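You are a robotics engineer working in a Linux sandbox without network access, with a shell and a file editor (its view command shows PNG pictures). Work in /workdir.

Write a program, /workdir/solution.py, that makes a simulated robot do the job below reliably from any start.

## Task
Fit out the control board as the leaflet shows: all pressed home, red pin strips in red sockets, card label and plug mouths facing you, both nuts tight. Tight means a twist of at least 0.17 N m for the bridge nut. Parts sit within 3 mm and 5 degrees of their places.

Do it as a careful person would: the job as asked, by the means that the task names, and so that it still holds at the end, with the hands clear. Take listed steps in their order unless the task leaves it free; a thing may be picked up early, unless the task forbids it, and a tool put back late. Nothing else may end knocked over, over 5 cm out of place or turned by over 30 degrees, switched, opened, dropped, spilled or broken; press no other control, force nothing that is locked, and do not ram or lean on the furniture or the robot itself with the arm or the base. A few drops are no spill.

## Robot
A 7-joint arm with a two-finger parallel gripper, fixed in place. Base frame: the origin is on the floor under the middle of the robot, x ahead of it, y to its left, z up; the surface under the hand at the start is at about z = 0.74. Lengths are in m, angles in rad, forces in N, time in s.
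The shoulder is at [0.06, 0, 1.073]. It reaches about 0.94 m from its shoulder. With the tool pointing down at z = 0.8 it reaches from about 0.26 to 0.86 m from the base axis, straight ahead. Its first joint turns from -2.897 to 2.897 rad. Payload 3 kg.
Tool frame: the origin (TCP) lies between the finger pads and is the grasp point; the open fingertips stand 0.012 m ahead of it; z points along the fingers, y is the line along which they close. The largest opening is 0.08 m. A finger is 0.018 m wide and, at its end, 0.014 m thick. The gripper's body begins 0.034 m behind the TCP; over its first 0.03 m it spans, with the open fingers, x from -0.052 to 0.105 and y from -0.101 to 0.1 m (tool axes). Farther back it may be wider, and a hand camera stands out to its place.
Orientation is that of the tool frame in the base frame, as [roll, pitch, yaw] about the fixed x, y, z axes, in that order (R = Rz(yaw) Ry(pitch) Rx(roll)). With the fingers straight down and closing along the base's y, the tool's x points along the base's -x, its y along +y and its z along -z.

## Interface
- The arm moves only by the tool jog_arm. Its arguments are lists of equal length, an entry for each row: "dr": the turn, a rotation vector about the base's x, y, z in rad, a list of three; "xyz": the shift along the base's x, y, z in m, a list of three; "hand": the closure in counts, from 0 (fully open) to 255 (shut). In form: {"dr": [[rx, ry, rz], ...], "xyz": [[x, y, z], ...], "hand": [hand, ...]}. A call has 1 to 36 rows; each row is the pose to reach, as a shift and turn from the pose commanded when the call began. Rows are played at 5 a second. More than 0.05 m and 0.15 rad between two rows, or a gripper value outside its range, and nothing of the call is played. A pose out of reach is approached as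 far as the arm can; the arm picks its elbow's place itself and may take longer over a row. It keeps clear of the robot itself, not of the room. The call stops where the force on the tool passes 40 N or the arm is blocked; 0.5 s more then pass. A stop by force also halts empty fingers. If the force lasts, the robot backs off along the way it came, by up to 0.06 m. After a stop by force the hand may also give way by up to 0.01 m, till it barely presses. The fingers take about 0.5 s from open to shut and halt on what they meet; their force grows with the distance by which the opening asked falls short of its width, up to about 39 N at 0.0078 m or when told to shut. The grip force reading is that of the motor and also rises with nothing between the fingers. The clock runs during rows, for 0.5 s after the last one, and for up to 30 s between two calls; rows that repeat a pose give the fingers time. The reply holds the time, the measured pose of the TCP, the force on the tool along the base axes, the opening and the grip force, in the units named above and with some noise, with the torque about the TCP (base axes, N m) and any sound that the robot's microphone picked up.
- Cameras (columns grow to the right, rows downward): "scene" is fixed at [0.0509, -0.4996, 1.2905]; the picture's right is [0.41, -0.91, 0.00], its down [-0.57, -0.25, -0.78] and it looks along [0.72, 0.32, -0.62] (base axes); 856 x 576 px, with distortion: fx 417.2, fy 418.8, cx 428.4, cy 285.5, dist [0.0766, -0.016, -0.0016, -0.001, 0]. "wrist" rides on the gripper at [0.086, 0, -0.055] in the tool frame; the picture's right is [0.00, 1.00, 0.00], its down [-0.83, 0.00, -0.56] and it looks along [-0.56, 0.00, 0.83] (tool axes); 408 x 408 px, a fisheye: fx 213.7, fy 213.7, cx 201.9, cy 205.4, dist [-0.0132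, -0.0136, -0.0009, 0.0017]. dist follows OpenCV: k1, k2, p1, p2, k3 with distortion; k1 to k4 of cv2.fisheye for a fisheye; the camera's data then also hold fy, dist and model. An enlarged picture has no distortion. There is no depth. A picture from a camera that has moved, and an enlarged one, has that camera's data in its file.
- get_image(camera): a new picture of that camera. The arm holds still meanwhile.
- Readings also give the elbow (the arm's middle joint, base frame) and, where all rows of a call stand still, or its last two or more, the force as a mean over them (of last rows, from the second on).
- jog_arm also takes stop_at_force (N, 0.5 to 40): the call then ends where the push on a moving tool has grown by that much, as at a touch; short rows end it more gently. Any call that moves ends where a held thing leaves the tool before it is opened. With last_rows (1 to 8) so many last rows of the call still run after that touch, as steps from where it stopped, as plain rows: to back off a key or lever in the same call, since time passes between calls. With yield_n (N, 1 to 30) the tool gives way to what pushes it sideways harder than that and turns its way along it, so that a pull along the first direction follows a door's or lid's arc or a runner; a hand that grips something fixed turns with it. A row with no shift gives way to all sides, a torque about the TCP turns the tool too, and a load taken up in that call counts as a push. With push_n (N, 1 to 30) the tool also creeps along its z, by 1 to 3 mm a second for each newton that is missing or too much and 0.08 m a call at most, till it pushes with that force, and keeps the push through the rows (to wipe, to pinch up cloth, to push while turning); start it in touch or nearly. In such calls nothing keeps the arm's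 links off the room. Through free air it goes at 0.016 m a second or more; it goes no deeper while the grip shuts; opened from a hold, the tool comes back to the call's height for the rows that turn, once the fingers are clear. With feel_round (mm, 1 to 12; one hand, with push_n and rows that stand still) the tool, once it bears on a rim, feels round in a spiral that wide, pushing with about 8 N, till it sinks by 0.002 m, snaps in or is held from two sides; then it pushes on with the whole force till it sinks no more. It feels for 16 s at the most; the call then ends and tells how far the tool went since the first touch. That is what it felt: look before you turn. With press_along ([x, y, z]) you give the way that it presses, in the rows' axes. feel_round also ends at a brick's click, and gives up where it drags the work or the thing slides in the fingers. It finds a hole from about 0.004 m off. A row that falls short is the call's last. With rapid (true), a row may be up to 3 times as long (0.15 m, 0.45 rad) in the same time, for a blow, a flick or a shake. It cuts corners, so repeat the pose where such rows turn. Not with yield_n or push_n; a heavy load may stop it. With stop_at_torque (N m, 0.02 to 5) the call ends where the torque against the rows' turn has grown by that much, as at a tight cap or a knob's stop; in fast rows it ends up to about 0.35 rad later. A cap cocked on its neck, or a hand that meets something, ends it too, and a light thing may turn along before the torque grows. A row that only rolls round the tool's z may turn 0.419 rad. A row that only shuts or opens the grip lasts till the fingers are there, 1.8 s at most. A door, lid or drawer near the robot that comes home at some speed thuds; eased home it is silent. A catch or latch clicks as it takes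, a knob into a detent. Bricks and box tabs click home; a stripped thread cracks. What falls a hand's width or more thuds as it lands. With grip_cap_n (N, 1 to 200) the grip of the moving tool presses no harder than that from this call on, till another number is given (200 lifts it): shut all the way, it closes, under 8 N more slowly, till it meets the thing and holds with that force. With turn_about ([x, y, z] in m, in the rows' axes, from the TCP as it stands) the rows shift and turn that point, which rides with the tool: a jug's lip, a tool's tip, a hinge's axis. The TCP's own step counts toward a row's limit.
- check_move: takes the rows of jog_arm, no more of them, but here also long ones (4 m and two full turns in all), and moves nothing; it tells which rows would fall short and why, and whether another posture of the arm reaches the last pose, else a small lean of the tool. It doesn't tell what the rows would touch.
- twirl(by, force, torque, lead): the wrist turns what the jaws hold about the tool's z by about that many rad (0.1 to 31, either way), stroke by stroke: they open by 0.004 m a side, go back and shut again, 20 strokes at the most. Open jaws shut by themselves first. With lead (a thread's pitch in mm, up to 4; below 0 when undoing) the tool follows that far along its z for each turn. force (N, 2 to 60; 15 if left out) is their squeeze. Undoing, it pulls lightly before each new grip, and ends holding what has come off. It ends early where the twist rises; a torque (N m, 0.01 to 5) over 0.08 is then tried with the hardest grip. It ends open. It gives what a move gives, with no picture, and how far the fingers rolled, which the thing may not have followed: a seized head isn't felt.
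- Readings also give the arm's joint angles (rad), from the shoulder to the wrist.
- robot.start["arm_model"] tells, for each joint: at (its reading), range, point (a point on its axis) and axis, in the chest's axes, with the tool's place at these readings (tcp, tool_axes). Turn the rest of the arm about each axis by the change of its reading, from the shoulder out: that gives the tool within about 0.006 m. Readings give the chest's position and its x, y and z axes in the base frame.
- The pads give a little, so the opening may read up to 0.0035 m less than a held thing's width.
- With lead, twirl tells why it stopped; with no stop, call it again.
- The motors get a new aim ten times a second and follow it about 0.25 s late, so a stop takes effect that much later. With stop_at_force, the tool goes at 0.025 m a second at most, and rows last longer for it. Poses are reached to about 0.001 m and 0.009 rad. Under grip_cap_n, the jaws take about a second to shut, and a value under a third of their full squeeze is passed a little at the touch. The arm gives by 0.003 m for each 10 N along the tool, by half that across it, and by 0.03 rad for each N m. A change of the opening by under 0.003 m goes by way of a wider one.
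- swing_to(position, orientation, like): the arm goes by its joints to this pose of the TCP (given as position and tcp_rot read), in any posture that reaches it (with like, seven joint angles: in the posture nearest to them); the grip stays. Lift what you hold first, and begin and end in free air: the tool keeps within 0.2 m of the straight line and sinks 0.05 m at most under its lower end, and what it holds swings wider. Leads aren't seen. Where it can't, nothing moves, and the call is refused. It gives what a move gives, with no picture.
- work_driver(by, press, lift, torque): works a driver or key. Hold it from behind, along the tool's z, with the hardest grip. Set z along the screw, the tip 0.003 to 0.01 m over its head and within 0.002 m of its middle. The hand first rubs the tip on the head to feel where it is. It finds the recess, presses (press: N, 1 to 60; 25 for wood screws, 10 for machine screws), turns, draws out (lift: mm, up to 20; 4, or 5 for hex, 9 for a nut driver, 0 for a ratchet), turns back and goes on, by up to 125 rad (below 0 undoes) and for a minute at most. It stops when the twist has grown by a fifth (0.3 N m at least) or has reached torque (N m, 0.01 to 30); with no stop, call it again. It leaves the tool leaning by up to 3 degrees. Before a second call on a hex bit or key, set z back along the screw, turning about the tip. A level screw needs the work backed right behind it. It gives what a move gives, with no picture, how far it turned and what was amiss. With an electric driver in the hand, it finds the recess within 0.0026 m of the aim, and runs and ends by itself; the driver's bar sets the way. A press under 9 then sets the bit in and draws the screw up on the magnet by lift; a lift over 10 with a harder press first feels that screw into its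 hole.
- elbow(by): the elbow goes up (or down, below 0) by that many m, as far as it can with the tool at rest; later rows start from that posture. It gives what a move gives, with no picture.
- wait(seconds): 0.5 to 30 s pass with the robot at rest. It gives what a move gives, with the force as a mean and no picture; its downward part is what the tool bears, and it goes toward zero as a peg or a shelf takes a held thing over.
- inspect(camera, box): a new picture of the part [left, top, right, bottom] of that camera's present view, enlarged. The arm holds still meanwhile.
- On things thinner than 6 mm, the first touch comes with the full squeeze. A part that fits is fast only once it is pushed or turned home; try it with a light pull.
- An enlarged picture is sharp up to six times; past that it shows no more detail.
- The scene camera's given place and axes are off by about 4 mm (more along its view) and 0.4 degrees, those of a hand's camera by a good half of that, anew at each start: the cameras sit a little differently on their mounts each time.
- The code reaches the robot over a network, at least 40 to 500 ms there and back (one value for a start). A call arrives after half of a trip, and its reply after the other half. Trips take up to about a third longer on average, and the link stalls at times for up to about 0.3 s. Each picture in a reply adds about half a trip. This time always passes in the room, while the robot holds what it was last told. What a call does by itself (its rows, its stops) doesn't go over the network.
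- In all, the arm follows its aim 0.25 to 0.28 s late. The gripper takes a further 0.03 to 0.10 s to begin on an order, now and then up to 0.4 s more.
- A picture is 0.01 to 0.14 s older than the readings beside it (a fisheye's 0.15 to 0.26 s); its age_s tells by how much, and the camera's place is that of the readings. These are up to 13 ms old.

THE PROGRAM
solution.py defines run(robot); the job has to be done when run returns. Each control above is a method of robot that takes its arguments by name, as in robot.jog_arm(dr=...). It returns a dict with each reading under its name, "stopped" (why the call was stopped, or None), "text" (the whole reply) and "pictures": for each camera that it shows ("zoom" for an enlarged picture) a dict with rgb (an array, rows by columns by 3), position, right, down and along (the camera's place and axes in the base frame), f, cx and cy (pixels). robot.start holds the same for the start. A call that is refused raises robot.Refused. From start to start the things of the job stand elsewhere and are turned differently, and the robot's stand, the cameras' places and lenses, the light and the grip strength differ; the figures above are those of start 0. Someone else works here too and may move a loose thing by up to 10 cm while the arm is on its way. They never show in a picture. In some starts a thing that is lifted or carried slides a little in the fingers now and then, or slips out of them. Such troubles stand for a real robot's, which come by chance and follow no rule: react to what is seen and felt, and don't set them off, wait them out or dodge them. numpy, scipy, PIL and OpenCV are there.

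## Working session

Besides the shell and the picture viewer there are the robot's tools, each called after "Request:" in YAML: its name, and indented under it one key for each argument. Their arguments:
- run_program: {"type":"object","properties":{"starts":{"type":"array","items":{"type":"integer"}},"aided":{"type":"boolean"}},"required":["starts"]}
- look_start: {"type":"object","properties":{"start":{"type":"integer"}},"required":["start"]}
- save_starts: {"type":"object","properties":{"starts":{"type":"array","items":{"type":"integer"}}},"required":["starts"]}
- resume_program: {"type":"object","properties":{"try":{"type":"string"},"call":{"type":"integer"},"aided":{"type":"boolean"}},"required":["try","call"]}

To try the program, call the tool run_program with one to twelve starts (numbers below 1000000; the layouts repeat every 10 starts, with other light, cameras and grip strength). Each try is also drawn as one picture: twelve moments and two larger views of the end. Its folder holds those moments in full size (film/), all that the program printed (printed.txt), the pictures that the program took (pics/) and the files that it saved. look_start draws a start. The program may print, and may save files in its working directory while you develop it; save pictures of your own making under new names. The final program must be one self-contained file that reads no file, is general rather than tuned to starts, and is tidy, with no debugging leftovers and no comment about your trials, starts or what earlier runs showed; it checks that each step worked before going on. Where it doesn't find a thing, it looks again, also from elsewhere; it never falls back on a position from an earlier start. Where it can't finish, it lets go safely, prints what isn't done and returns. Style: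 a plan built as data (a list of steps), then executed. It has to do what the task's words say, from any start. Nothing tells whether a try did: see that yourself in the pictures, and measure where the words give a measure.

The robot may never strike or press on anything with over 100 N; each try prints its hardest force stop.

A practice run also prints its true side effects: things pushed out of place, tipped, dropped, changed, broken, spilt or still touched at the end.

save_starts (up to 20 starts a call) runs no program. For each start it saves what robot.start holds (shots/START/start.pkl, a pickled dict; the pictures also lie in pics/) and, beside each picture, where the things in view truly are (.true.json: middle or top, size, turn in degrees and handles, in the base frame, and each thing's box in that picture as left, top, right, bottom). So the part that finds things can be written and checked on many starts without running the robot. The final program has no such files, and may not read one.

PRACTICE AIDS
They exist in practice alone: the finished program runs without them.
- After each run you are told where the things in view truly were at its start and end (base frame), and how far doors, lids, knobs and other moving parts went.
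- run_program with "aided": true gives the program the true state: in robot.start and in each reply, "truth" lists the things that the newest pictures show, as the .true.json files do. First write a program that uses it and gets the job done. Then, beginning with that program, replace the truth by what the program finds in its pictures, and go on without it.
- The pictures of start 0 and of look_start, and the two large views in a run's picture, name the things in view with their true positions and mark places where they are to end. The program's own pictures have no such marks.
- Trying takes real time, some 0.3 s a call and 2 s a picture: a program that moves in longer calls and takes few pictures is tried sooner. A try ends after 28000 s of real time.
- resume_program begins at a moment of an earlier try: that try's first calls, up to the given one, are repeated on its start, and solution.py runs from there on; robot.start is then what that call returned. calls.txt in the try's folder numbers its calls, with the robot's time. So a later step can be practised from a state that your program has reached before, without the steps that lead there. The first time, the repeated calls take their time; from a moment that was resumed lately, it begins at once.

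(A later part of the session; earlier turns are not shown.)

```bash
cd /workdir; cat src/60_plan.py
```

```text
# ---------------------------------------------------------------- choosing grips

CLEARANCE, RELEASE = 0.8 * MM, 3 * MM
JAW_ROOM = {5 * MM: 0, 3 * MM: 0.6, 1.8 * MM: 1.6}  # between each open pad and the thing, and what that costs
EASY_FIT, EASY_TURN, EASY_CARRY, DARING = 3, 9.2, 6, 30  # what a move may cost


@lru_cache(None)
def profile(kind, axis):
    """A kind seen along one of its axes: a grid of points, and how far it extends each way at each of them."""
    corners, across = kind.shape.corners, np.arange(3) != axis
    lines = [spaced(a, b, kind.shape.step / 3) if keep else [0] for a, b, keep in zip(corners.min(0), corners.max(0), across)]
    points = np.stack(np.meshgrid(*lines), -1).reshape(-1, 3)
    lo, hi = np.full(len(points), np.inf), np.full(len(points), -np.inf)
    for solid in kind.solids:
        middle, half = (solid.lo + solid.hi) / 2, (solid.hi - solid.lo) / 2
        inside = (np.abs(points - middle) <= half)[:, across].all(1)
        depth = np.full(len(points), half[axis])
        if solid.round and axis < 2:
            depth = np.sqrt(np.maximum(half[0] ** 2 - (points - middle)[:, 1 - axis] ** 2, 0))
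        lo[inside] = np.minimum(lo, middle[axis] - depth)[inside]
        hi[inside] = np.maximum(hi, middle[axis] + depth)[inside]
    return points[hi > lo], lo[hi > lo], hi[hi > lo]


@dataclass
class Pinch:
    """How the pads meet a kind when the tool stands at G in the kind's frame."""
    G: np.ndarray
    area: float = 0.0           # of the smaller of the two contacts, in mm squared
    width: float = 0.0
    centre: np.ndarray = None   # of the contacts

    @classmethod
    def at(cls, kind, G):
        axis = np.abs(G[:3, 1]).argmax()
        points, lo, hi = profile(kind, axis)
        x, z = ((points - G[:3, 3]) @ G[:3, [0, 2]]).T
        outside = np.maximum(np.abs(x) - PAD.hi[0], np.maximum(z - PAD.hi[2], PAD.lo[2] - z))
        near, under = outside < 0.7 * MM, outside < 0
        if not under.any() or z.min() < PALM.hi[2] + 5 * MM:
            return cls(G)
        bottom, top = lo[near].min(), hi[near].max()
        touched = min(under & (hi > top - 0.6 * MM), under & (lo < bottom + 0.6 * MM), key=np.count_nonzero)
        if not touched.any() or top - bottom > WIDEST - 12 * MM:
            return cls(G)
        G = G.copy()
        G[axis, 3] = (bottom + top) / 2
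        return cls(G, np.count_nonzero(touched) * (kind.step / 3) ** 2, top - bottom, points[touched].mean(0))


def closing_along(axis, degrees):
    """The tool's attitude in a kind's frame when it closes along one of the kind's axes and is turned about it."""
    return np.roll(np.eye(3), axis - 1, 0) @ turn("y", degrees)


@lru_cache(None)
def pinches(kind, axis, degrees):
    """The fullest pinch at each offset along the pads."""
    R = closing_along(axis, degrees)
    extent = (kind.shape.corners - kind.shape.middle) @ R
    reach = min(extent[:, 0].max(), 0.06)
    found = []
    for offset in np.linspace(-1, 1, 9) * reach:
        depths = np.arange(extent[:, 2].min() + 3 * MM, extent[:, 2].max() + 6 * MM, MM) - FINGERTIP
        options = [Pinch.at(kind, pose(R, kind.shape.middle + R @ [offset, 0, depth])) for depth in depths]
        fullest = max(option.area for option in options)
        found += [option for option in options if option.area > 0.97 * fullest][:1]
    return found


@dataclass
class Move:
    """Take a thing, which has the pose start once the jaws have shut, and bring it to the pose goal."""
    thing: Thing
    start: np.ndarray
    pinch: Pinch
    opening: float
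    goal: np.ndarray
    way: str    # into its "socket", into a "holder", onto the "table", or by a "drag"
    cost: float = 0.0


def tilt_of(R):
    return degrees_between(R[:3, 2], -UP)


def settled(kind, R):
    """The nearest attitude in which a kind lies still on a table."""
    downs = kind.downs @ R[:3, :3].T
    return least_turn(downs[downs[:, 2].argmin()], -UP) @ R[:3, :3]


def resting(kind, R, spot):
    middle = R @ kind.shape.middle
    return pose(R, spot - [middle[0], middle[1], (kind.shape.corners @ R[2]).min()])


def safe_lean(kind, R, hinge):
    """How far a kind that stands in attitude R may lean about a level hinge and still drop back on its feet."""
    corners = (kind.shape.corners - kind.shape.middle) @ R.T
    feet = corners[corners[:, 2] < corners[:, 2].min() + MM]
    return 0.62 * np.degrees(np.arctan2(np.abs(feet @ np.cross(hinge, UP)).max(), -feet[0, 2]))


def breadth(thing, tool):
    """The opening that just spans a thing."""
    return 2 * np.abs(apply(inverse(tool) @ thing.T, thing.kind.shape.corners)[:, 1]).max()


def attitudes(thing, axes):
    """Ways to shut the jaws on a thing: its pose afterwards, the closing axis and the tool's turn about that."""
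    spins = (0,)
    if thing.kind.round:
        spins = (heading(thing.T[2]) + 90,) if 30 < thing.tilt < 150 else range(0, 180, 15)
    for spin, axis in itertools.product(spins, axes):
        T = thing.T @ pose(turn("z", spin))
        closing = T[:3, axis]
        if abs(closing[2]) * np.ptp(thing.kind.shape.corners[:, axis]) < MM and abs(closing[2]) < 0.45:
            T = turned(T, least_turn(closing, closing * [1, 1, 0]), thing.middle)
        for degrees in range(0, 360, 3):
            if abs(closing[2]) < 0.45 and tilt_of(T[:3, :3] @ closing_along(axis, degrees)) < 56:
                yield T, axis, degrees


def carrying(kind):
    """The cost of a grip that only has to carry the thing."""
    return lambda pinch: np.inf if pinch.area < 8 else (
        16 / np.sqrt(pinch.area) + 2 * norm(pinch.centre - kind.shape.middle) / kind.shape.radius)


def spare_place(world, chain, thing, start, G, opening):
    """A pose on the bare table for a thing that was taken up from the pose start, with the tool at G in its frame."""
    heights = world.heights(thing)
    for spot, yaw in itertools.product(world.free_spots(thing), (0, 180, 90, -90)):
        goal = resting(thing.kind, turn("z", yaw - yaw_of(start @ G)) @ start[:3, :3], spot)
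        lift = max(CLEARANCE - hand_gap(goal @ G, heights, finger_points(0, opening)), 0)
        clear = heights.gap(apply(goal, thing.kind.shape.cloud), heights.wide) > -2 * MM
        if clear and lift < 8 * MM and chain.reaches(goal @ G, heights):
            return shifted(goal, lift * UP)
    return None


class Planner:
    """Finds the next move that brings a thing nearer to its seat on the board."""

    def __init__(self, world, chain):
        self.world, self.chain = world, chain
        self.seat, self.reached, self.prospects, self.chosen = None, {}, {}, []

    def next_move(self, things, seat):
        """The simplest move for one of some like things; failing all, one that clears a neighbour away.

        A tactic that was chosen three times in a row comes last.
        """
        self.seat, self.reached, self.prospects = seat, {}, {}
        tactics = [(self.direct, EASY_FIT), (self.stand_up, EASY_TURN), (self.restage, EASY_CARRY), (self.drag, EASY_CARRY),
                   (self.direct, DARING), (self.stand_up, DARING), (self.restage, DARING), (self.snatch, DARING)]
        for tactic, limit in sorted(tactics, key=lambda tactic: self.chosen[-3:] == [tactic] * 3):
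            for thing in things:
                if move := tactic(thing, self.world.heights(thing), limit):
                    self.chosen.append((tactic, limit))
                    return move
        for other in sorted(self.world.loose, key=lambda other: norm(other.middle - things[0].middle)):
            if other not in things and norm(other.middle - things[0].middle) < other.kind.shape.radius + 0.07:
                if move := self.restage(other, self.world.heights(other), DARING, onward=False):
                    return move
        return None

    def reaches(self, T, heights):
        if self.chain.spare(T) < 0:
            return False
        key = (np.round(T[:3, :3] * 10).astype(int).tobytes(), np.round(T[:3, 3] / 0.02).astype(int).tobytes())
        if key not in self.reached:
            self.reached[key] = self.chain.reaches(T, heights) and self.chain.posture(shifted(T, 0.05 * UP)) is not None
        return self.reached[key]

    def promising(self, kind, T, heights):
        """Whether there is an easy move for a thing that was set down so."""
        thing = Thing(kind, pose(settled(kind, T), T[:3, 3]), True)
        key = np.round(thing.T * 500).astype(int).tobytes()
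        if key not in self.prospects:
            self.prospects[key] = self.direct(thing, heights, EASY_FIT) or self.stand_up(thing, heights, EASY_TURN)
        return self.prospects[key]

    def options(self, thing, heights, axes, goals, worth):
        """Grips that seem to leave room for the hand, each with its goals, the cheapest first."""
        options, shape = [], thing.kind.shape
        for (T, axis, degrees), flip in itertools.product(attitudes(thing, axes), (0, 180)):
            G = pose(closing_along(axis, degrees) @ turn("z", flip), shape.middle)
            if self.chain.spare(T @ G) > -shape.radius and heights.gap(apply(T @ G, BODY_POINTS)) > -shape.radius:
                cost, ends = tilt_of(T @ G) / 25, sorted(goals(T, G), key=lambda end: end[0])
                options += [(cost + ends[0][0] + worth(pinch), cost, T, pinch.G @ pose(turn("z", flip)), pinch.width, ends)
                            for pinch in pinches(thing.kind, axis, degrees) if ends]
        return sorted(options, key=lambda option: option[0])

    def search(self, thing, heights, limit, way, axes, goals, worth, look_ahead=False):
        """The cheapest move to one of goals(T, G), which are (cost, pose); worth(pinch) is a grip's cost."""
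        kind, best = thing.kind, None
        for least, base, T, G, width, ends in self.options(thing, heights, axes, goals, worth):
            if least > limit - 0.2 * bool(best):
                break
            span = breadth(thing, T @ G)
            if span > WIDEST - 10 * MM:
                continue
            gaps = {room: hand_gap(T @ G, heights, finger_points(width, span + 2 * room)) for room in JAW_ROOM}
            room = next(room for room in JAW_ROOM if min(gaps[room], CLEARANCE) > min(max(gaps.values()), CLEARANCE) - 0.3 * MM)
            G = inverse(T) @ shifted(T @ G, max(CLEARANCE - gaps[room], 0) * UP)
            base += JAW_ROOM[room]
            if base + ends[0][0] + worth(Pinch.at(kind, G)) > limit or not self.reaches(T @ G, heights):
                continue
            for extra, goal in ends:
                gap = hand_gap(goal @ G, heights, finger_points(width, width + 2 * RELEASE))
                pinch = Pinch.at(kind, inverse(goal) @ shifted(goal @ G, max(CLEARANCE - gap, 0) * UP))
                if (base + extra + worth(pinch) < limit and self.reaches(goal @ pinch.G, heights)
                        and hand_gap(T @ pinch.G, heights, finger_points(pinch.width, span + 2 * room)) > CLEARANCE / 2
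                        and (not look_ahead or self.promising(kind, goal, heights))):
                    limit = base + extra + worth(pinch)
                    best = Move(thing, T, pinch, span + 2 * room, goal, way, limit)
                    break
        return best

    def direct(self, thing, heights, limit):
        """Straight into the socket, with a full grip across the thing's depth."""
        kind = thing.kind
        seats = [self.seat @ pose(turn("z", spin)) for spin in range(0, 360, 30 if kind.round else 360 if kind.handed else 180)]
        length = np.ptp(kind.shape.corners[:, 0])
        fullest = min(pinches(kind, 1, 180), key=lambda pinch: abs(pinch.G[0, 3])).area

        def goals(_, G):
            return [(tilt_of(G) / 10, seat) for seat in seats if tilt_of(G) < (1 if kind in (NUT, BRIDGE) else 25)]

        def worth(pinch):
            if pinch.area < 0.4 * fullest or abs(pinch.centre[0]) > 0.17 * length:
                return np.inf
            return 4 * max(1 - pinch.area / fullest, 0) + 13 * abs(pinch.centre[0]) / length

        return self.search(thing, heights, limit, "socket", [1], goals, worth) if thing.tilt < 60 else None

    def stand_up(self, thing, heights, limit):
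        """Turn a lying thing over: onto its feet, into a holder in a tray, or at least part of the way."""
        if thing.tilt < 45:
            return None
        kind, spots = thing.kind, list(itertools.islice(self.world.free_spots(thing), 2))
        holding = bool(kind.holders) and thing.tilt < 135
        seats = [shifted(T, -depth * UP) @ pose(turn("z", spin)) for T, depth in self.world.holders(kind) for spin in (0, 180)
                 if heights.at(apply(T, kind.shape.corners * [1, 1, 0])).max() < T[2, 3] + 1.5 * MM]
        downs = [down for down in kind.downs if degrees_between(down, -UP) < (1 if holding else thing.tilt - 40)]

        def goals(T, G):
            closing, found = T[:3, :3] @ G[:3, 1], []
            level = least_turn(closing, closing * [1, 1, 0]) @ T[:3, :3]
            for down in [level @ down for down in downs if abs(down @ G[:3, 1]) < 0.1 and level[2] @ down < 0.8]:
                R, hinge = least_turn(down, -UP) @ level, unit(np.cross(down, -UP))
                for lean in np.arange(0, 10 if holding else safe_lean(kind, R, hinge), 3):
                    leaning = rotmat(-np.radians(lean) * hinge) @ R
                    tool = leaning @ G[:3, :3]
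                    cost = lean / 4 + tilt_of(tool) / 25 + degrees_between(R[:, 2], UP) / 90
                    if tilt_of(tool) > (42 if tool[2, 0] < 0 else 55):
                        continue
                    if holding:
                        found += [(cost, seat @ pose(R.T @ leaning)) for seat in seats]
                    else:
                        found += [(cost + abs(yaw) / 200 + k, resting(kind, turn("z", yaw - yaw_of(tool)) @ leaning, spot))
                                  for k, spot in enumerate(spots) for yaw in (0, 45, -45, 90, -90)]
            return found

        return self.search(thing, heights, limit, "holder" if holding else "table", range(3), goals, carrying(kind), holding)

    def restage(self, thing, heights, limit, onward=True):
        """Lay a thing on the bare table, the thin card on a perch; if it is to go onward, where it can be taken the right way."""
        kind, spots = thing.kind, itertools.islice(self.world.free_spots(thing), 3)
        if kind.holders and thing.tilt < 45:
            return None
        if kind is CARD:
            spots = self.world.perches()
        stages = [(k, resting(kind, turn("z", yaw) @ settled(kind, thing.T), spot))
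                  for k, spot in enumerate(spots) for yaw in range(0, 360, 30)]
        stages = [(k, T) for k, T in stages if heights.gap(apply(T, kind.shape.cloud), heights.far) > -13 * MM
                  and inset_in(self.world.table, apply(T, kind.shape.corners)).min() > 0.06]

        def goals(_, G):
            return [(k / 2 + abs(wrapped(yaw_of(stage @ G))) / 200, stage) for k, stage in stages]

        look_ahead = onward and (thing.tilt < 45 or limit < DARING)
        return self.search(thing, heights, limit, "table", range(3), goals, carrying(kind), look_ahead)

    def snatch(self, thing, heights, limit):
        """Take a thing that is nearly out of reach any way at all, askew or off centre, and lay it on the bare table."""
        cloud = apply(thing.T, thing.kind.shape.cloud)

        def grip(lean_x, lean_y, yaw, *offset):
            T = pose(rotmat(np.radians([lean_x, lean_y, 0])) @ downward(yaw), thing.middle) @ pose(p=np.array(offset) * MM)
            local = apply(inverse(T), cloud)
            between = (np.abs(local[:, 0]) < PAD.hi[0]) & (local[:, 2] > PAD.lo[2]) & (local[:, 2] < PAD.hi[2])
            return T, between, local[between, 1], breadth(thing, T) + 6 * MM

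        def cost(values):
            T, between, across, opening = grip(*values)
            fingers, body = apply(T, finger_points(0, opening)[::3]), apply(T, BODY_POINTS)
            sunk = np.r_[heights.at(fingers, heights.near) - fingers[:, 2], heights.at(body, heights.wide) - body[:, 2]]
            faults = (np.clip(sunk / MM + 1.5, 0, 3).sum() / 10 + max(-self.chain.spare(T), 0) / MM
                      + max(opening - WIDEST, 0) / MM + 50 * max(0.2 - between.mean(), 0))
            if faults or not self.reaches(T, heights):
                return limit + 1 + faults
            askew = np.degrees(np.arccos(min(np.abs(T[:3, 1] @ thing.T[:3, :3]).max(), 1)))
            return (2 / between.mean() + askew / 10 + abs(across.mean()) / (10 * MM) + 6 * abs(T[2, 1])
                    + 3 * ramp(self.chain.spare(T), 6 * MM, 0))

        bounds = [(-55, 55), (-55, 55), (-180, 180), (-14, 14), (-30, 30), (-20, 8)]
        best = differential_evolution(cost, bounds, strategy="rand1bin", maxiter=110, popsize=11, recombination=0.9, tol=0, polish=False)
        tool, between, across, opening = grip(*best.x)
        start = shifted(thing.T, -across.mean() * tool[:3, 1])
        pinch = Pinch(inverse(start) @ tool, between.sum(), np.ptp(across))
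        goal = spare_place(self.world, self.chain, thing, start, pinch.G, opening) if best.fun < limit else None
        return None if goal is None else Move(thing, start, pinch, opening, goal, "table", best.fun)

    def drag(self, thing, heights, limit):
        """Slide a flat thing under the shut fingertips to where the jaws fit round it."""
        cloud, tips = apply(thing.T, thing.kind.shape.cloud), finger_points(0)
        if np.ptp(cloud[:, 2]) > 9 * MM:
            return None
        over = np.r_[thing.middle[:2], cloud[:, 2].max() + FINGERTIP]
        tools = [pose(downward(yaw), over) @ pose(p=(x * MM, y * MM, 0))
                 for x, y in sorted(itertools.product((0, -3.5, 3.5, -7, 7), (0, -6, 6, -12, 12)), key=lambda at: np.hypot(*at))
                 for yaw in sorted(range(-180, 180, 15), key=abs)]
        tools = [T for T in tools if hand_gap(T, heights, tips) > 2 * MM and self.reaches(T, heights)]
        ring = np.array([radius * MM * bearing(a) for radius in range(12, 40, 3) for a in range(0, 360, 10)])
        ways = [np.outer(np.arange(3, length + 1, 3) * MM, bearing(a)) for length in (12, 21, 30, 45, 60) for a in range(0, 360, 15)]
        ways = [way for way in ways if heights.gap(cloud + way[:, None]).min() > -MM
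                and heights.gap(cloud + way[-1], heights.near) > -MM]
        ways.sort(key=lambda way: np.mean(heights.at(thing.middle + way[-1] + ring) > thing.middle[2]) + norm(way[-1]))
        for way in ways[:40:2] if tools else ():
            tool = next((T for T in tools if all(hand_gap(shifted(T, shift), heights, tips) > 2 * MM for shift in way[::-2])), None)
            goal = shifted(thing.T, way[-1])
            if tool is not None and self.restage(Thing(thing.kind, goal, True), heights, limit - 0.5):
                return Move(thing, thing.T, Pinch(inverse(thing.T) @ tool), 0, goal, "drag")
        return None
```

```bash
cd /workdir; cat src/45_world.py src/20_models.py
```

```text
# ---------------------------------------------------------------- what stands where

MAP_CORNER, MAP_SIZE, TALL = np.array([0.1, -0.85]), (1050, 1700), 3.0


class Heights:
    """A map, by the mm, of how high things rise; walls and shelves beyond the table count as tall."""

    def __init__(self, table, level, things):
        self.map = np.full(MAP_SIZE, TALL, np.float32)
        self.map[:int((table[:, 0].min() + 0.1 - MAP_CORNER[0]) / MM)] = level
        middle = table.mean(0)
        cv2.fillConvexPoly(self.map, self.cells(table + 0.02 * unit(middle - table))[:, ::-1], level)
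        slabs = [slab for thing in things for slab in self.slabs(thing)]
        for top, corners in sorted(slabs, key=lambda slab: slab[0]):
            cv2.fillConvexPoly(self.map, cv2.convexHull(self.cells(corners, 16)[:, ::-1]), float(top), shift=4)

    @staticmethod
    def slabs(thing):
        """A thing's solids, sliced so that each slice has a nearly level top."""
        doubt = 0 if thing.exact else 2 * MM
        for solid in thing.kind.solids:
            corners, size = solid.corners, solid.hi - solid.lo
            rise = np.abs(thing.T[2, :3])
            axis = np.argmax(np.where(rise < 0.98, size * rise, 0))
            cuts = np.linspace(solid.lo[axis], solid.hi[axis], int(size[axis] * rise[axis] * (rise[axis] < 0.98) / (3 * MM)) + 2)
            for a, b in zip(cuts, cuts[1:]):
                piece = corners.copy()
                piece[:, axis] = np.clip(piece[:, axis], a, b)
                piece = apply(thing.T, piece)
                yield piece[:, 2].max() + doubt, piece + doubt * unit(piece - piece.mean(0))

    @staticmethod
    def cells(points, fine=1):
        return np.round((points[..., :2] - MAP_CORNER) * (fine / MM)).astype(np.int32)

    def at(self, points, grown=None):
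        i, j = np.moveaxis(self.cells(points), -1, 0)
        return (self.map if grown is None else grown)[np.clip(i, 0, MAP_SIZE[0] - 1), np.clip(j, 0, MAP_SIZE[1] - 1)]

    def grown(self, mm):
        return cv2.dilate(self.map, np.ones((2 * mm + 1,) * 2, np.uint8))

    @cached_property
    def near(self):
        return self.grown(1)

    @cached_property
    def wide(self):
        return self.grown(4) + 1.5 * MM

    @cached_property
    def far(self):
        return self.grown(16) + 12 * MM

    def gap(self, points, grown=None):
        """How far the points could all sink before one touches."""
        return (points[..., 2] - self.at(points, grown)).min(-1)


class World:
    def __init__(self):
        self.table, self.level = rectangle(200, 1100, -750, 750)[:, :2], 0.74
        self.fixtures, self.loose, self.fitted = {}, [], []
        self.maps = {}

    @property
    def things(self):
        return [*self.fixtures.values(), *self.fitted, *self.loose]

    def place(self, kind, T, exact=False):
        """Note where a fixture stands; what has been fitted goes with the board."""
        if kind is BOARD:
            for thing in self.fitted:
                thing.T = T @ inverse(self.fixtures[BOARD].T) @ thing.T
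        self.fixtures[kind] = Thing(kind, T, exact)

    def heights(self, *without):
        things = [thing for thing in self.things if thing not in without]
        key = b"".join(thing.T.tobytes() + bytes(int(thing.exact)) for thing in things)
        if key not in self.maps:
            self.maps = dict(list(self.maps.items())[-1:] + [(key, Heights(self.table, self.level, things))])
        return self.maps[key]

    def screens(self, point, *without):
        """The solids of other things that stand near enough to a point to hide some of it."""
        screens = []
        for thing in self.things:
            lo, hi = thing.kind.shape.core
            local = apply(inverse(thing.T), point)
            near = norm(np.maximum(np.maximum(lo - local, local - hi), 0)) < (0.3 if thing.kind is LEAFLET else 0.06)
            if near.any() and thing not in without:
                screens.append((thing.T, lo[near], hi[near]))
        return screens

    def floor(self, point):
        """The height of the table, tray or board under a point."""
        for thing in self.fixtures.values():
            base, local = thing.kind.solids[0], apply(inverse(thing.T), point)
            if thing.kind is not LEAFLET and (local > base.lo)[:2].all() and (local < base.hi)[:2].all():
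                return thing.T[2, 3] + base.hi[2]
        return self.level

    def holders(self, kind):
        """Poses of a kind with its tips at the mouths of its holders, and how deep each holder is."""
        return [(self.fixtures[owner].T @ pose(p=np.array([x, y, top]) * MM), min(top - TRAY_FLOOR, kind.tongue) * MM)
                for owner, (x, y, _, _, top) in kind.holders]

    def perches(self):
        """The tops of the plugs' holders, where a flat thing lies with its edges free."""
        return [apply(self.fixtures[FITTINGS_TRAY].T, np.array([x, y, top]) * MM) for x, y, _, _, top in PLUG_HOLDERS]

    def identify(self, kinds, point, views, *without):
        """Each plausible kind's best match near a point, the best first."""
        patches, screens = [Patch(view, point) for view in views], self.screens(point, *without)
        floor, heights = self.floor(point), self.heights(*self.loose)
        hued = [kind for kind in kinds if kind not in COLOURLESS
                and max(patch.area(kind.solids[0].colour) for patch in patches) > 12]
        matches = []
        for group in (hued, [kind for kind in kinds if kind in COLOURLESS]):
            rated = [(kind, guesses(kind, patches, floor, 3)) for kind in group]
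            for kind, found in rated:
                held = [shifted(T, -depth * UP) for T, depth in self.holders(kind)]
                starts = [T for T in held if norm(apply(T, kind.shape.middle) - point) < 20 * MM]
                starts += [T for T, score in found if score > 0.55 * max(score for _, found in rated for _, score in found)]
                if starts:
                    matches.append((kind, best_match(kind, starts, views, screens,
                                                     lambda T: len(views) * likelihood(kind, T, heights, floor))))
            if any(m.good and m.colour > 0.7 for _, m in matches):
                break
        return sorted(matches, key=lambda found: -found[1].score * found[1].edges)

    def free_spots(self, *without, avoid=()):
        """Places on the bare table within easy reach, the roomiest first."""
        heights, step = self.heights(*without), 10
        free = (heights.wide[::step, ::step] < self.level + 2 * MM).astype(np.uint8)
        for point in avoid:
            cv2.circle(free, (heights.cells(point)[::-1] // step).tolist(), 3, 0, -1)
        cells = np.stack(np.meshgrid(*map(np.arange, free.shape), indexing="ij"), -1) * step * MM + MAP_CORNER
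        room = np.minimum(cv2.distanceTransform(free, cv2.DIST_L2, 5) * step * MM, 0.13)
        worth = room - 0.25 * np.abs(norm(cells) - 0.5) - 0.05 * np.abs(cells[..., 1])
        worth[(inset_in(self.table, cells) < 0.08) | (room < 0.04) | (norm(cells) > 0.72)] = -1
        while worth.max() > -1:
            spot = cells.reshape(-1, 2)[worth.argmax()]
            worth[norm(cells - spot) < 0.12] = -1
            yield np.r_[spot, self.level]


def likelihood(kind, T, heights, floor):
    """A bonus for standing upright, less what speaks against a pose that floats or is sunk in the ground."""
    points = apply(T, kind.shape.corners)
    floating = heights.gap(apply(T, kind.shape.cloud), heights.near) - 2 * MM
    sunk = floor - points[:, 2].min() - 2 * MM
    return 12 * (T[2, 2] > 0.999) - 15 * np.clip(max(floating, sunk) / MM, 0, 4)


def overlap(a, b):
    """Whether two things would take up much the same room."""
    for one, other in ((a, b), (b, a)):
        local = apply(inverse(other.T) @ one.T, one.kind.shape.skin)
        corners = other.kind.shape.corners
        if ((local > corners.min(0)) & (local < corners.max(0))).all(1).mean() > 0.2:
            return True
    return False


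# ---------------------------------------------------------------- the kit, in mm
# A part's origin lies under its middle, level with its pins' tips. Its axes are the board's once it is
# fitted: x to the right, y to the back, z up. The board's and the trays' origins lie on the table.

DRIVER_ROW, FUSE_ROW, PLUG_ROW = 40, -4, -46
COLUMNS = (-90, -56, -22)
DECK, POST, SHOULDER, STUD = 12, 106, 42.5, 60
TRAY_FLOOR, HOLDER_TOP = 4, 12.5
LEAFLET_LEAN = 28.7


def pin_strips(row):
    strips = [box("red", 0, row, 20.25, 2.65, 6.1, 8.9), box("black", 0, -row, 20.25, 2.65, 6.1, 8.9)]
    return strips + [box("any", 2.54 * (k - 3.5), s * row, 0.7, 0.7, 0, 6.1) for k in range(8) for s in SIDES]


def driver(colour):
    sink = [box(colour, 0, 0, 13.95, 11.95, 10.4, 12.6)]
    sink += [box(colour, 3.145 * k, 0, 1.4, 11.95, 12.6, 21.9) for k in range(-2, 3)]
    return sink + [box("any", 0, 0, 20.3, 12.5, 8.9, 10.4)] + pin_strips(6.35)


def fuse(colour):
    body = [box(colour, 0, 0, 18.2, 4.5, 6.2, 16.5, 0.4), box(colour, 0, 0, 19.1, 5.4, 16.5, 18.4, 0.3)]
    return body + [box("metal", 4.6 * s, 0, 5, 1, 0, 6.2) for s in SIDES]


def plug():
    solids = [box("green", 0, 0, 16.6, 13, 8, 23, 0.8), box("green", 0, 0, 14, 7, 0, 8, 0.5)]
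    for s in SIDES:
        solids += [disc("metal", 3.8 * s, 0, 3.35, 23, 23.35), box("black", 3.8 * s, -6.55, 5, 0.1, 11.5, 17.5)]
    return solids


def relay():
    blades = [box("metal", 5 * s, 4.5 * t, 5, 0.8, 0, 7.6) for s in SIDES for t in SIDES]
    return [box("white", 0, 0, 23, 16, 7.6, 29.6, 0.8)] + blades


def radio():
    return [box("metal", 0, 0, 18, 14, 10.4, 16.35, 0.4), box("black", 0, 0, 26, 18, 8.9, 10.4)] + pin_strips(8.9)


def card():
    label = [box("metal", 0, -1.1, 20, 0.1, 19.7, 30.2), box("red", 0, -1.1, 20, 0.1, 15, 19.7)]
    return [box("blue", 0, 0, 24, 2.1, 0, 32, 0.2)] + label


def stick():
    return [box("purple", 0, 0, 15.8, 7.9, 6, 38.3, 1.6), box("metal", 0, 0, 8.4, 2.4, 0, 6)]


def nut():
    return [disc("metal", 0, 0, 23.2, 3.1, 13.1), disc("metal", 0, 0, 12, 0, 3.1), disc("any", 0, 0, 6.6, 13.1, 13.1)]


def bridge():
    solids = [box("orange", 0, 0, 232, 44, 0, 4.3)]
    for s in SIDES:
        solids += [box("black", 45 * s, 0, 39.7, 39.7, 4.3, 14.4), disc("any", POST * s, 0, 6.2, 4.3, 4.3)]
    return solids


def board():
    solids = [box("green", 0, 0, 230, 135, 2, DECK), box("black", 30, -2, 19.65, 19.65, DECK, 13.4),
              box("metal", 94, -46, 12.15, 6.1, DECK, 19.3), box("metal", 88, -2, 27.8, 5.8, DECK, 23.9)]
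    for s, strip in zip(SIDES, ("black", "red")):
        solids += [box("black", 0, 76.5 * s, 249.5, 2.6, 0, 15.7), box("black", 123.45 * s, 0, 2.6, 150.4, 0, 15.7),
                   disc("yellow", POST * s, DRIVER_ROW, 10.7, DECK, SHOULDER),
                   disc("yellow", POST * s, DRIVER_ROW, 4.5, SHOULDER, STUD),
                   box("black", 16, -44 + 4.5 * s, 18.5, 4.3, DECK, 21),
                   box(strip, 55, -42 + 9 * s, 22, 4.76, DECK, 20.5)]
        solids += [box(strip, x, DRIVER_ROW + 6.35 * s, 22.15, 4.72, DECK, 20.6) for x in range(-75, 76, 30)]
    for x in range(-75, 76, 30):
        solids += [box("white", x, 63.1, 13, 5.1, DECK, 19.4),
                   box("blue" if x < 30 else "yellow", x, 56, 18.35, 4.55, DECK, DECK)]
    for x, colour in zip(COLUMNS, ("red", "blue", "yellow")):
        solids += [box("black", x, FUSE_ROW, 18.05, 4.63, DECK, 20.9), box(colour, x, FUSE_ROW, 26.4, 9.4, DECK, DECK),
                   box("green", x, PLUG_ROW, 17.8, 10.8, DECK, 20.9)]
    return solids


def tray(holders, rails=()):
    solids = [box("grey", 0, 0, 244, 244, 0, TRAY_FLOOR)]
    for s in SIDES:
        solids += [box("grey", 0, 123.5 * s, 250, 3, 0, 10.5, 1), box("grey", 123.5 * s, 0, 3, 244, 0, 10.5, 1)]
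    for x, y, wide, deep, top in holders:
        solids += [box("grey", x, y, wide, deep, TRAY_FLOOR, top), box("any", x, y, wide - 4.3, deep - 4.4, top, top)]
    return solids + [box("grey", x, -70, 8, 52, TRAY_FLOOR, 14) for x in rails]


DRIVER_HOLDERS = [(x, y + 6.35 * s, 24, 6.9, HOLDER_TOP) for x in (-75, 0, 75) for y in (80, 10) for s in SIDES]
FUSE_HOLDERS = [(x, 80, 20.1, 6.8, HOLDER_TOP) for x in (-90, -30, 30)]
CARD_HOLDER, STICK_HOLDER = (30, -70, 30, 8, 16), (88, -70, 14.2, 8.2, 11.2)
PLUG_HOLDERS = [(x, 5, 19.8, 12.9, HOLDER_TOP) for x in (-90, -30, 30)]
OTHER_HOLDERS = [(x, -70 + row * s, wide, 6.9, HOLDER_TOP) for x, row, wide in ((-90, 4.5, 21), (-30, 9, 24)) for s in SIDES]


@dataclass(eq=False)
class Kind:
    name: str
    solids: list
    handed: bool = False        # whether its front differs from its back
    holders: list = ()          # trays and their holders that it stands in, if it can't stand on the table
    step: float = 1.5

    @cached_property
    def shape(self):
        return Shape(self.solids, self.step * MM)

    @cached_property
    def sketches(self):
        return Sketches(self.shape)

    @cached_property
    def downs(self):
        """The directions, in its own frame, that can point down when it lies still on a table."""
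        planes = ConvexHull(self.shape.corners - self.shape.middle).equations
        feet = -planes[:, :3] * planes[:, 3:]
        return np.unique(planes[(feet @ planes[:, :3].T + planes[:, 3] < 1e-9).all(1), :3].round(6), axis=0)

    @property
    def tongue(self):
        """How far it goes into a socket, in mm."""
        return min([solid.lo[2] / MM for solid in self.solids if solid.lo[2] > 0] + [12])

    @property
    def round(self):
        return self.solids[0].round


BOARD = Kind("board", board(), step=2.5)
DRIVER_TRAY = Kind("driver tray", tray(DRIVER_HOLDERS, (-75, 75)), step=2.5)
FITTINGS_TRAY = Kind("fittings tray", tray(FUSE_HOLDERS + PLUG_HOLDERS + OTHER_HOLDERS + [CARD_HOLDER, STICK_HOLDER]), step=2.5)
BLADE_SLOTS = [(FITTINGS_TRAY, holder) for holder in FUSE_HOLDERS] + [(DRIVER_TRAY, holder) for holder in DRIVER_HOLDERS[::2]]
BLUE_DRIVER = Kind("blue driver", driver("blue"), True)
GOLD_DRIVER = Kind("gold driver", driver("yellow"), True)
FUSES = [Kind(colour + " fuse", fuse(colour), holders=BLADE_SLOTS) for colour in ("red", "blue", "yellow")]
PLUG = Kind("plug", plug(), True)
RELAY = Kind("relay", relay())
RADIO = Kind("radio module", radio(), True)
CARD = Kind("memory card", card(), True, [(FITTINGS_TRAY, CARD_HOLDER)])
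STICK = Kind("memory stick", stick(), holders=[(FITTINGS_TRAY, STICK_HOLDER)])
NUT = Kind("nut", nut())
BRIDGE = Kind("fan bridge", bridge(), step=3)
COLOURLESS = (RELAY, RADIO, NUT)
LEAFLET = Kind("leaflet", [box("any", 0, 1, 420, 2, 0, 295)], step=8)
LEAFLET_FOOT = Kind("leaflet's foot", [box("any", 0, 95, 420, 194, 0, 6)], step=20)


@dataclass(eq=False)
class Thing:
    kind: Kind
    T: np.ndarray
    exact: bool = False         # whether its pose comes from a close look
    views: list = field(default_factory=list)

    @property
    def middle(self):
        return apply(self.T, self.kind.shape.middle)

    @property
    def tilt(self):
        return degrees_between(self.T[:3, 2], UP)


# The hand in the tool's frame, in mm.

def span(x, y, z):
    return Solid("any", np.array([min(x), min(y), min(z)]) * MM, np.array([max(x), max(y), max(z)]) * MM)


FINGERTIP = 12.3 * MM
PAD = span((-9, 9), (0, 14.5), (-6, 12.3))
FINGER = [PAD, span((-10.5, 10.5), (8, 21), (-14, -4)), span((-10.5, 10.5), (8, 28), (-34, -12))]
PALM = span((-21, 21), (-102, 102), (-100, -34))
HAND = [PALM, span((-53, -20), (-16, 16), (-95, -47)), span((70, 104), (-15, 15), (-90, -56.5)),
        span((20, 75), (-8, 8), (-100, -62))]
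WRIST = span((-52, 52), (-90, 52), (-260, -100))
```

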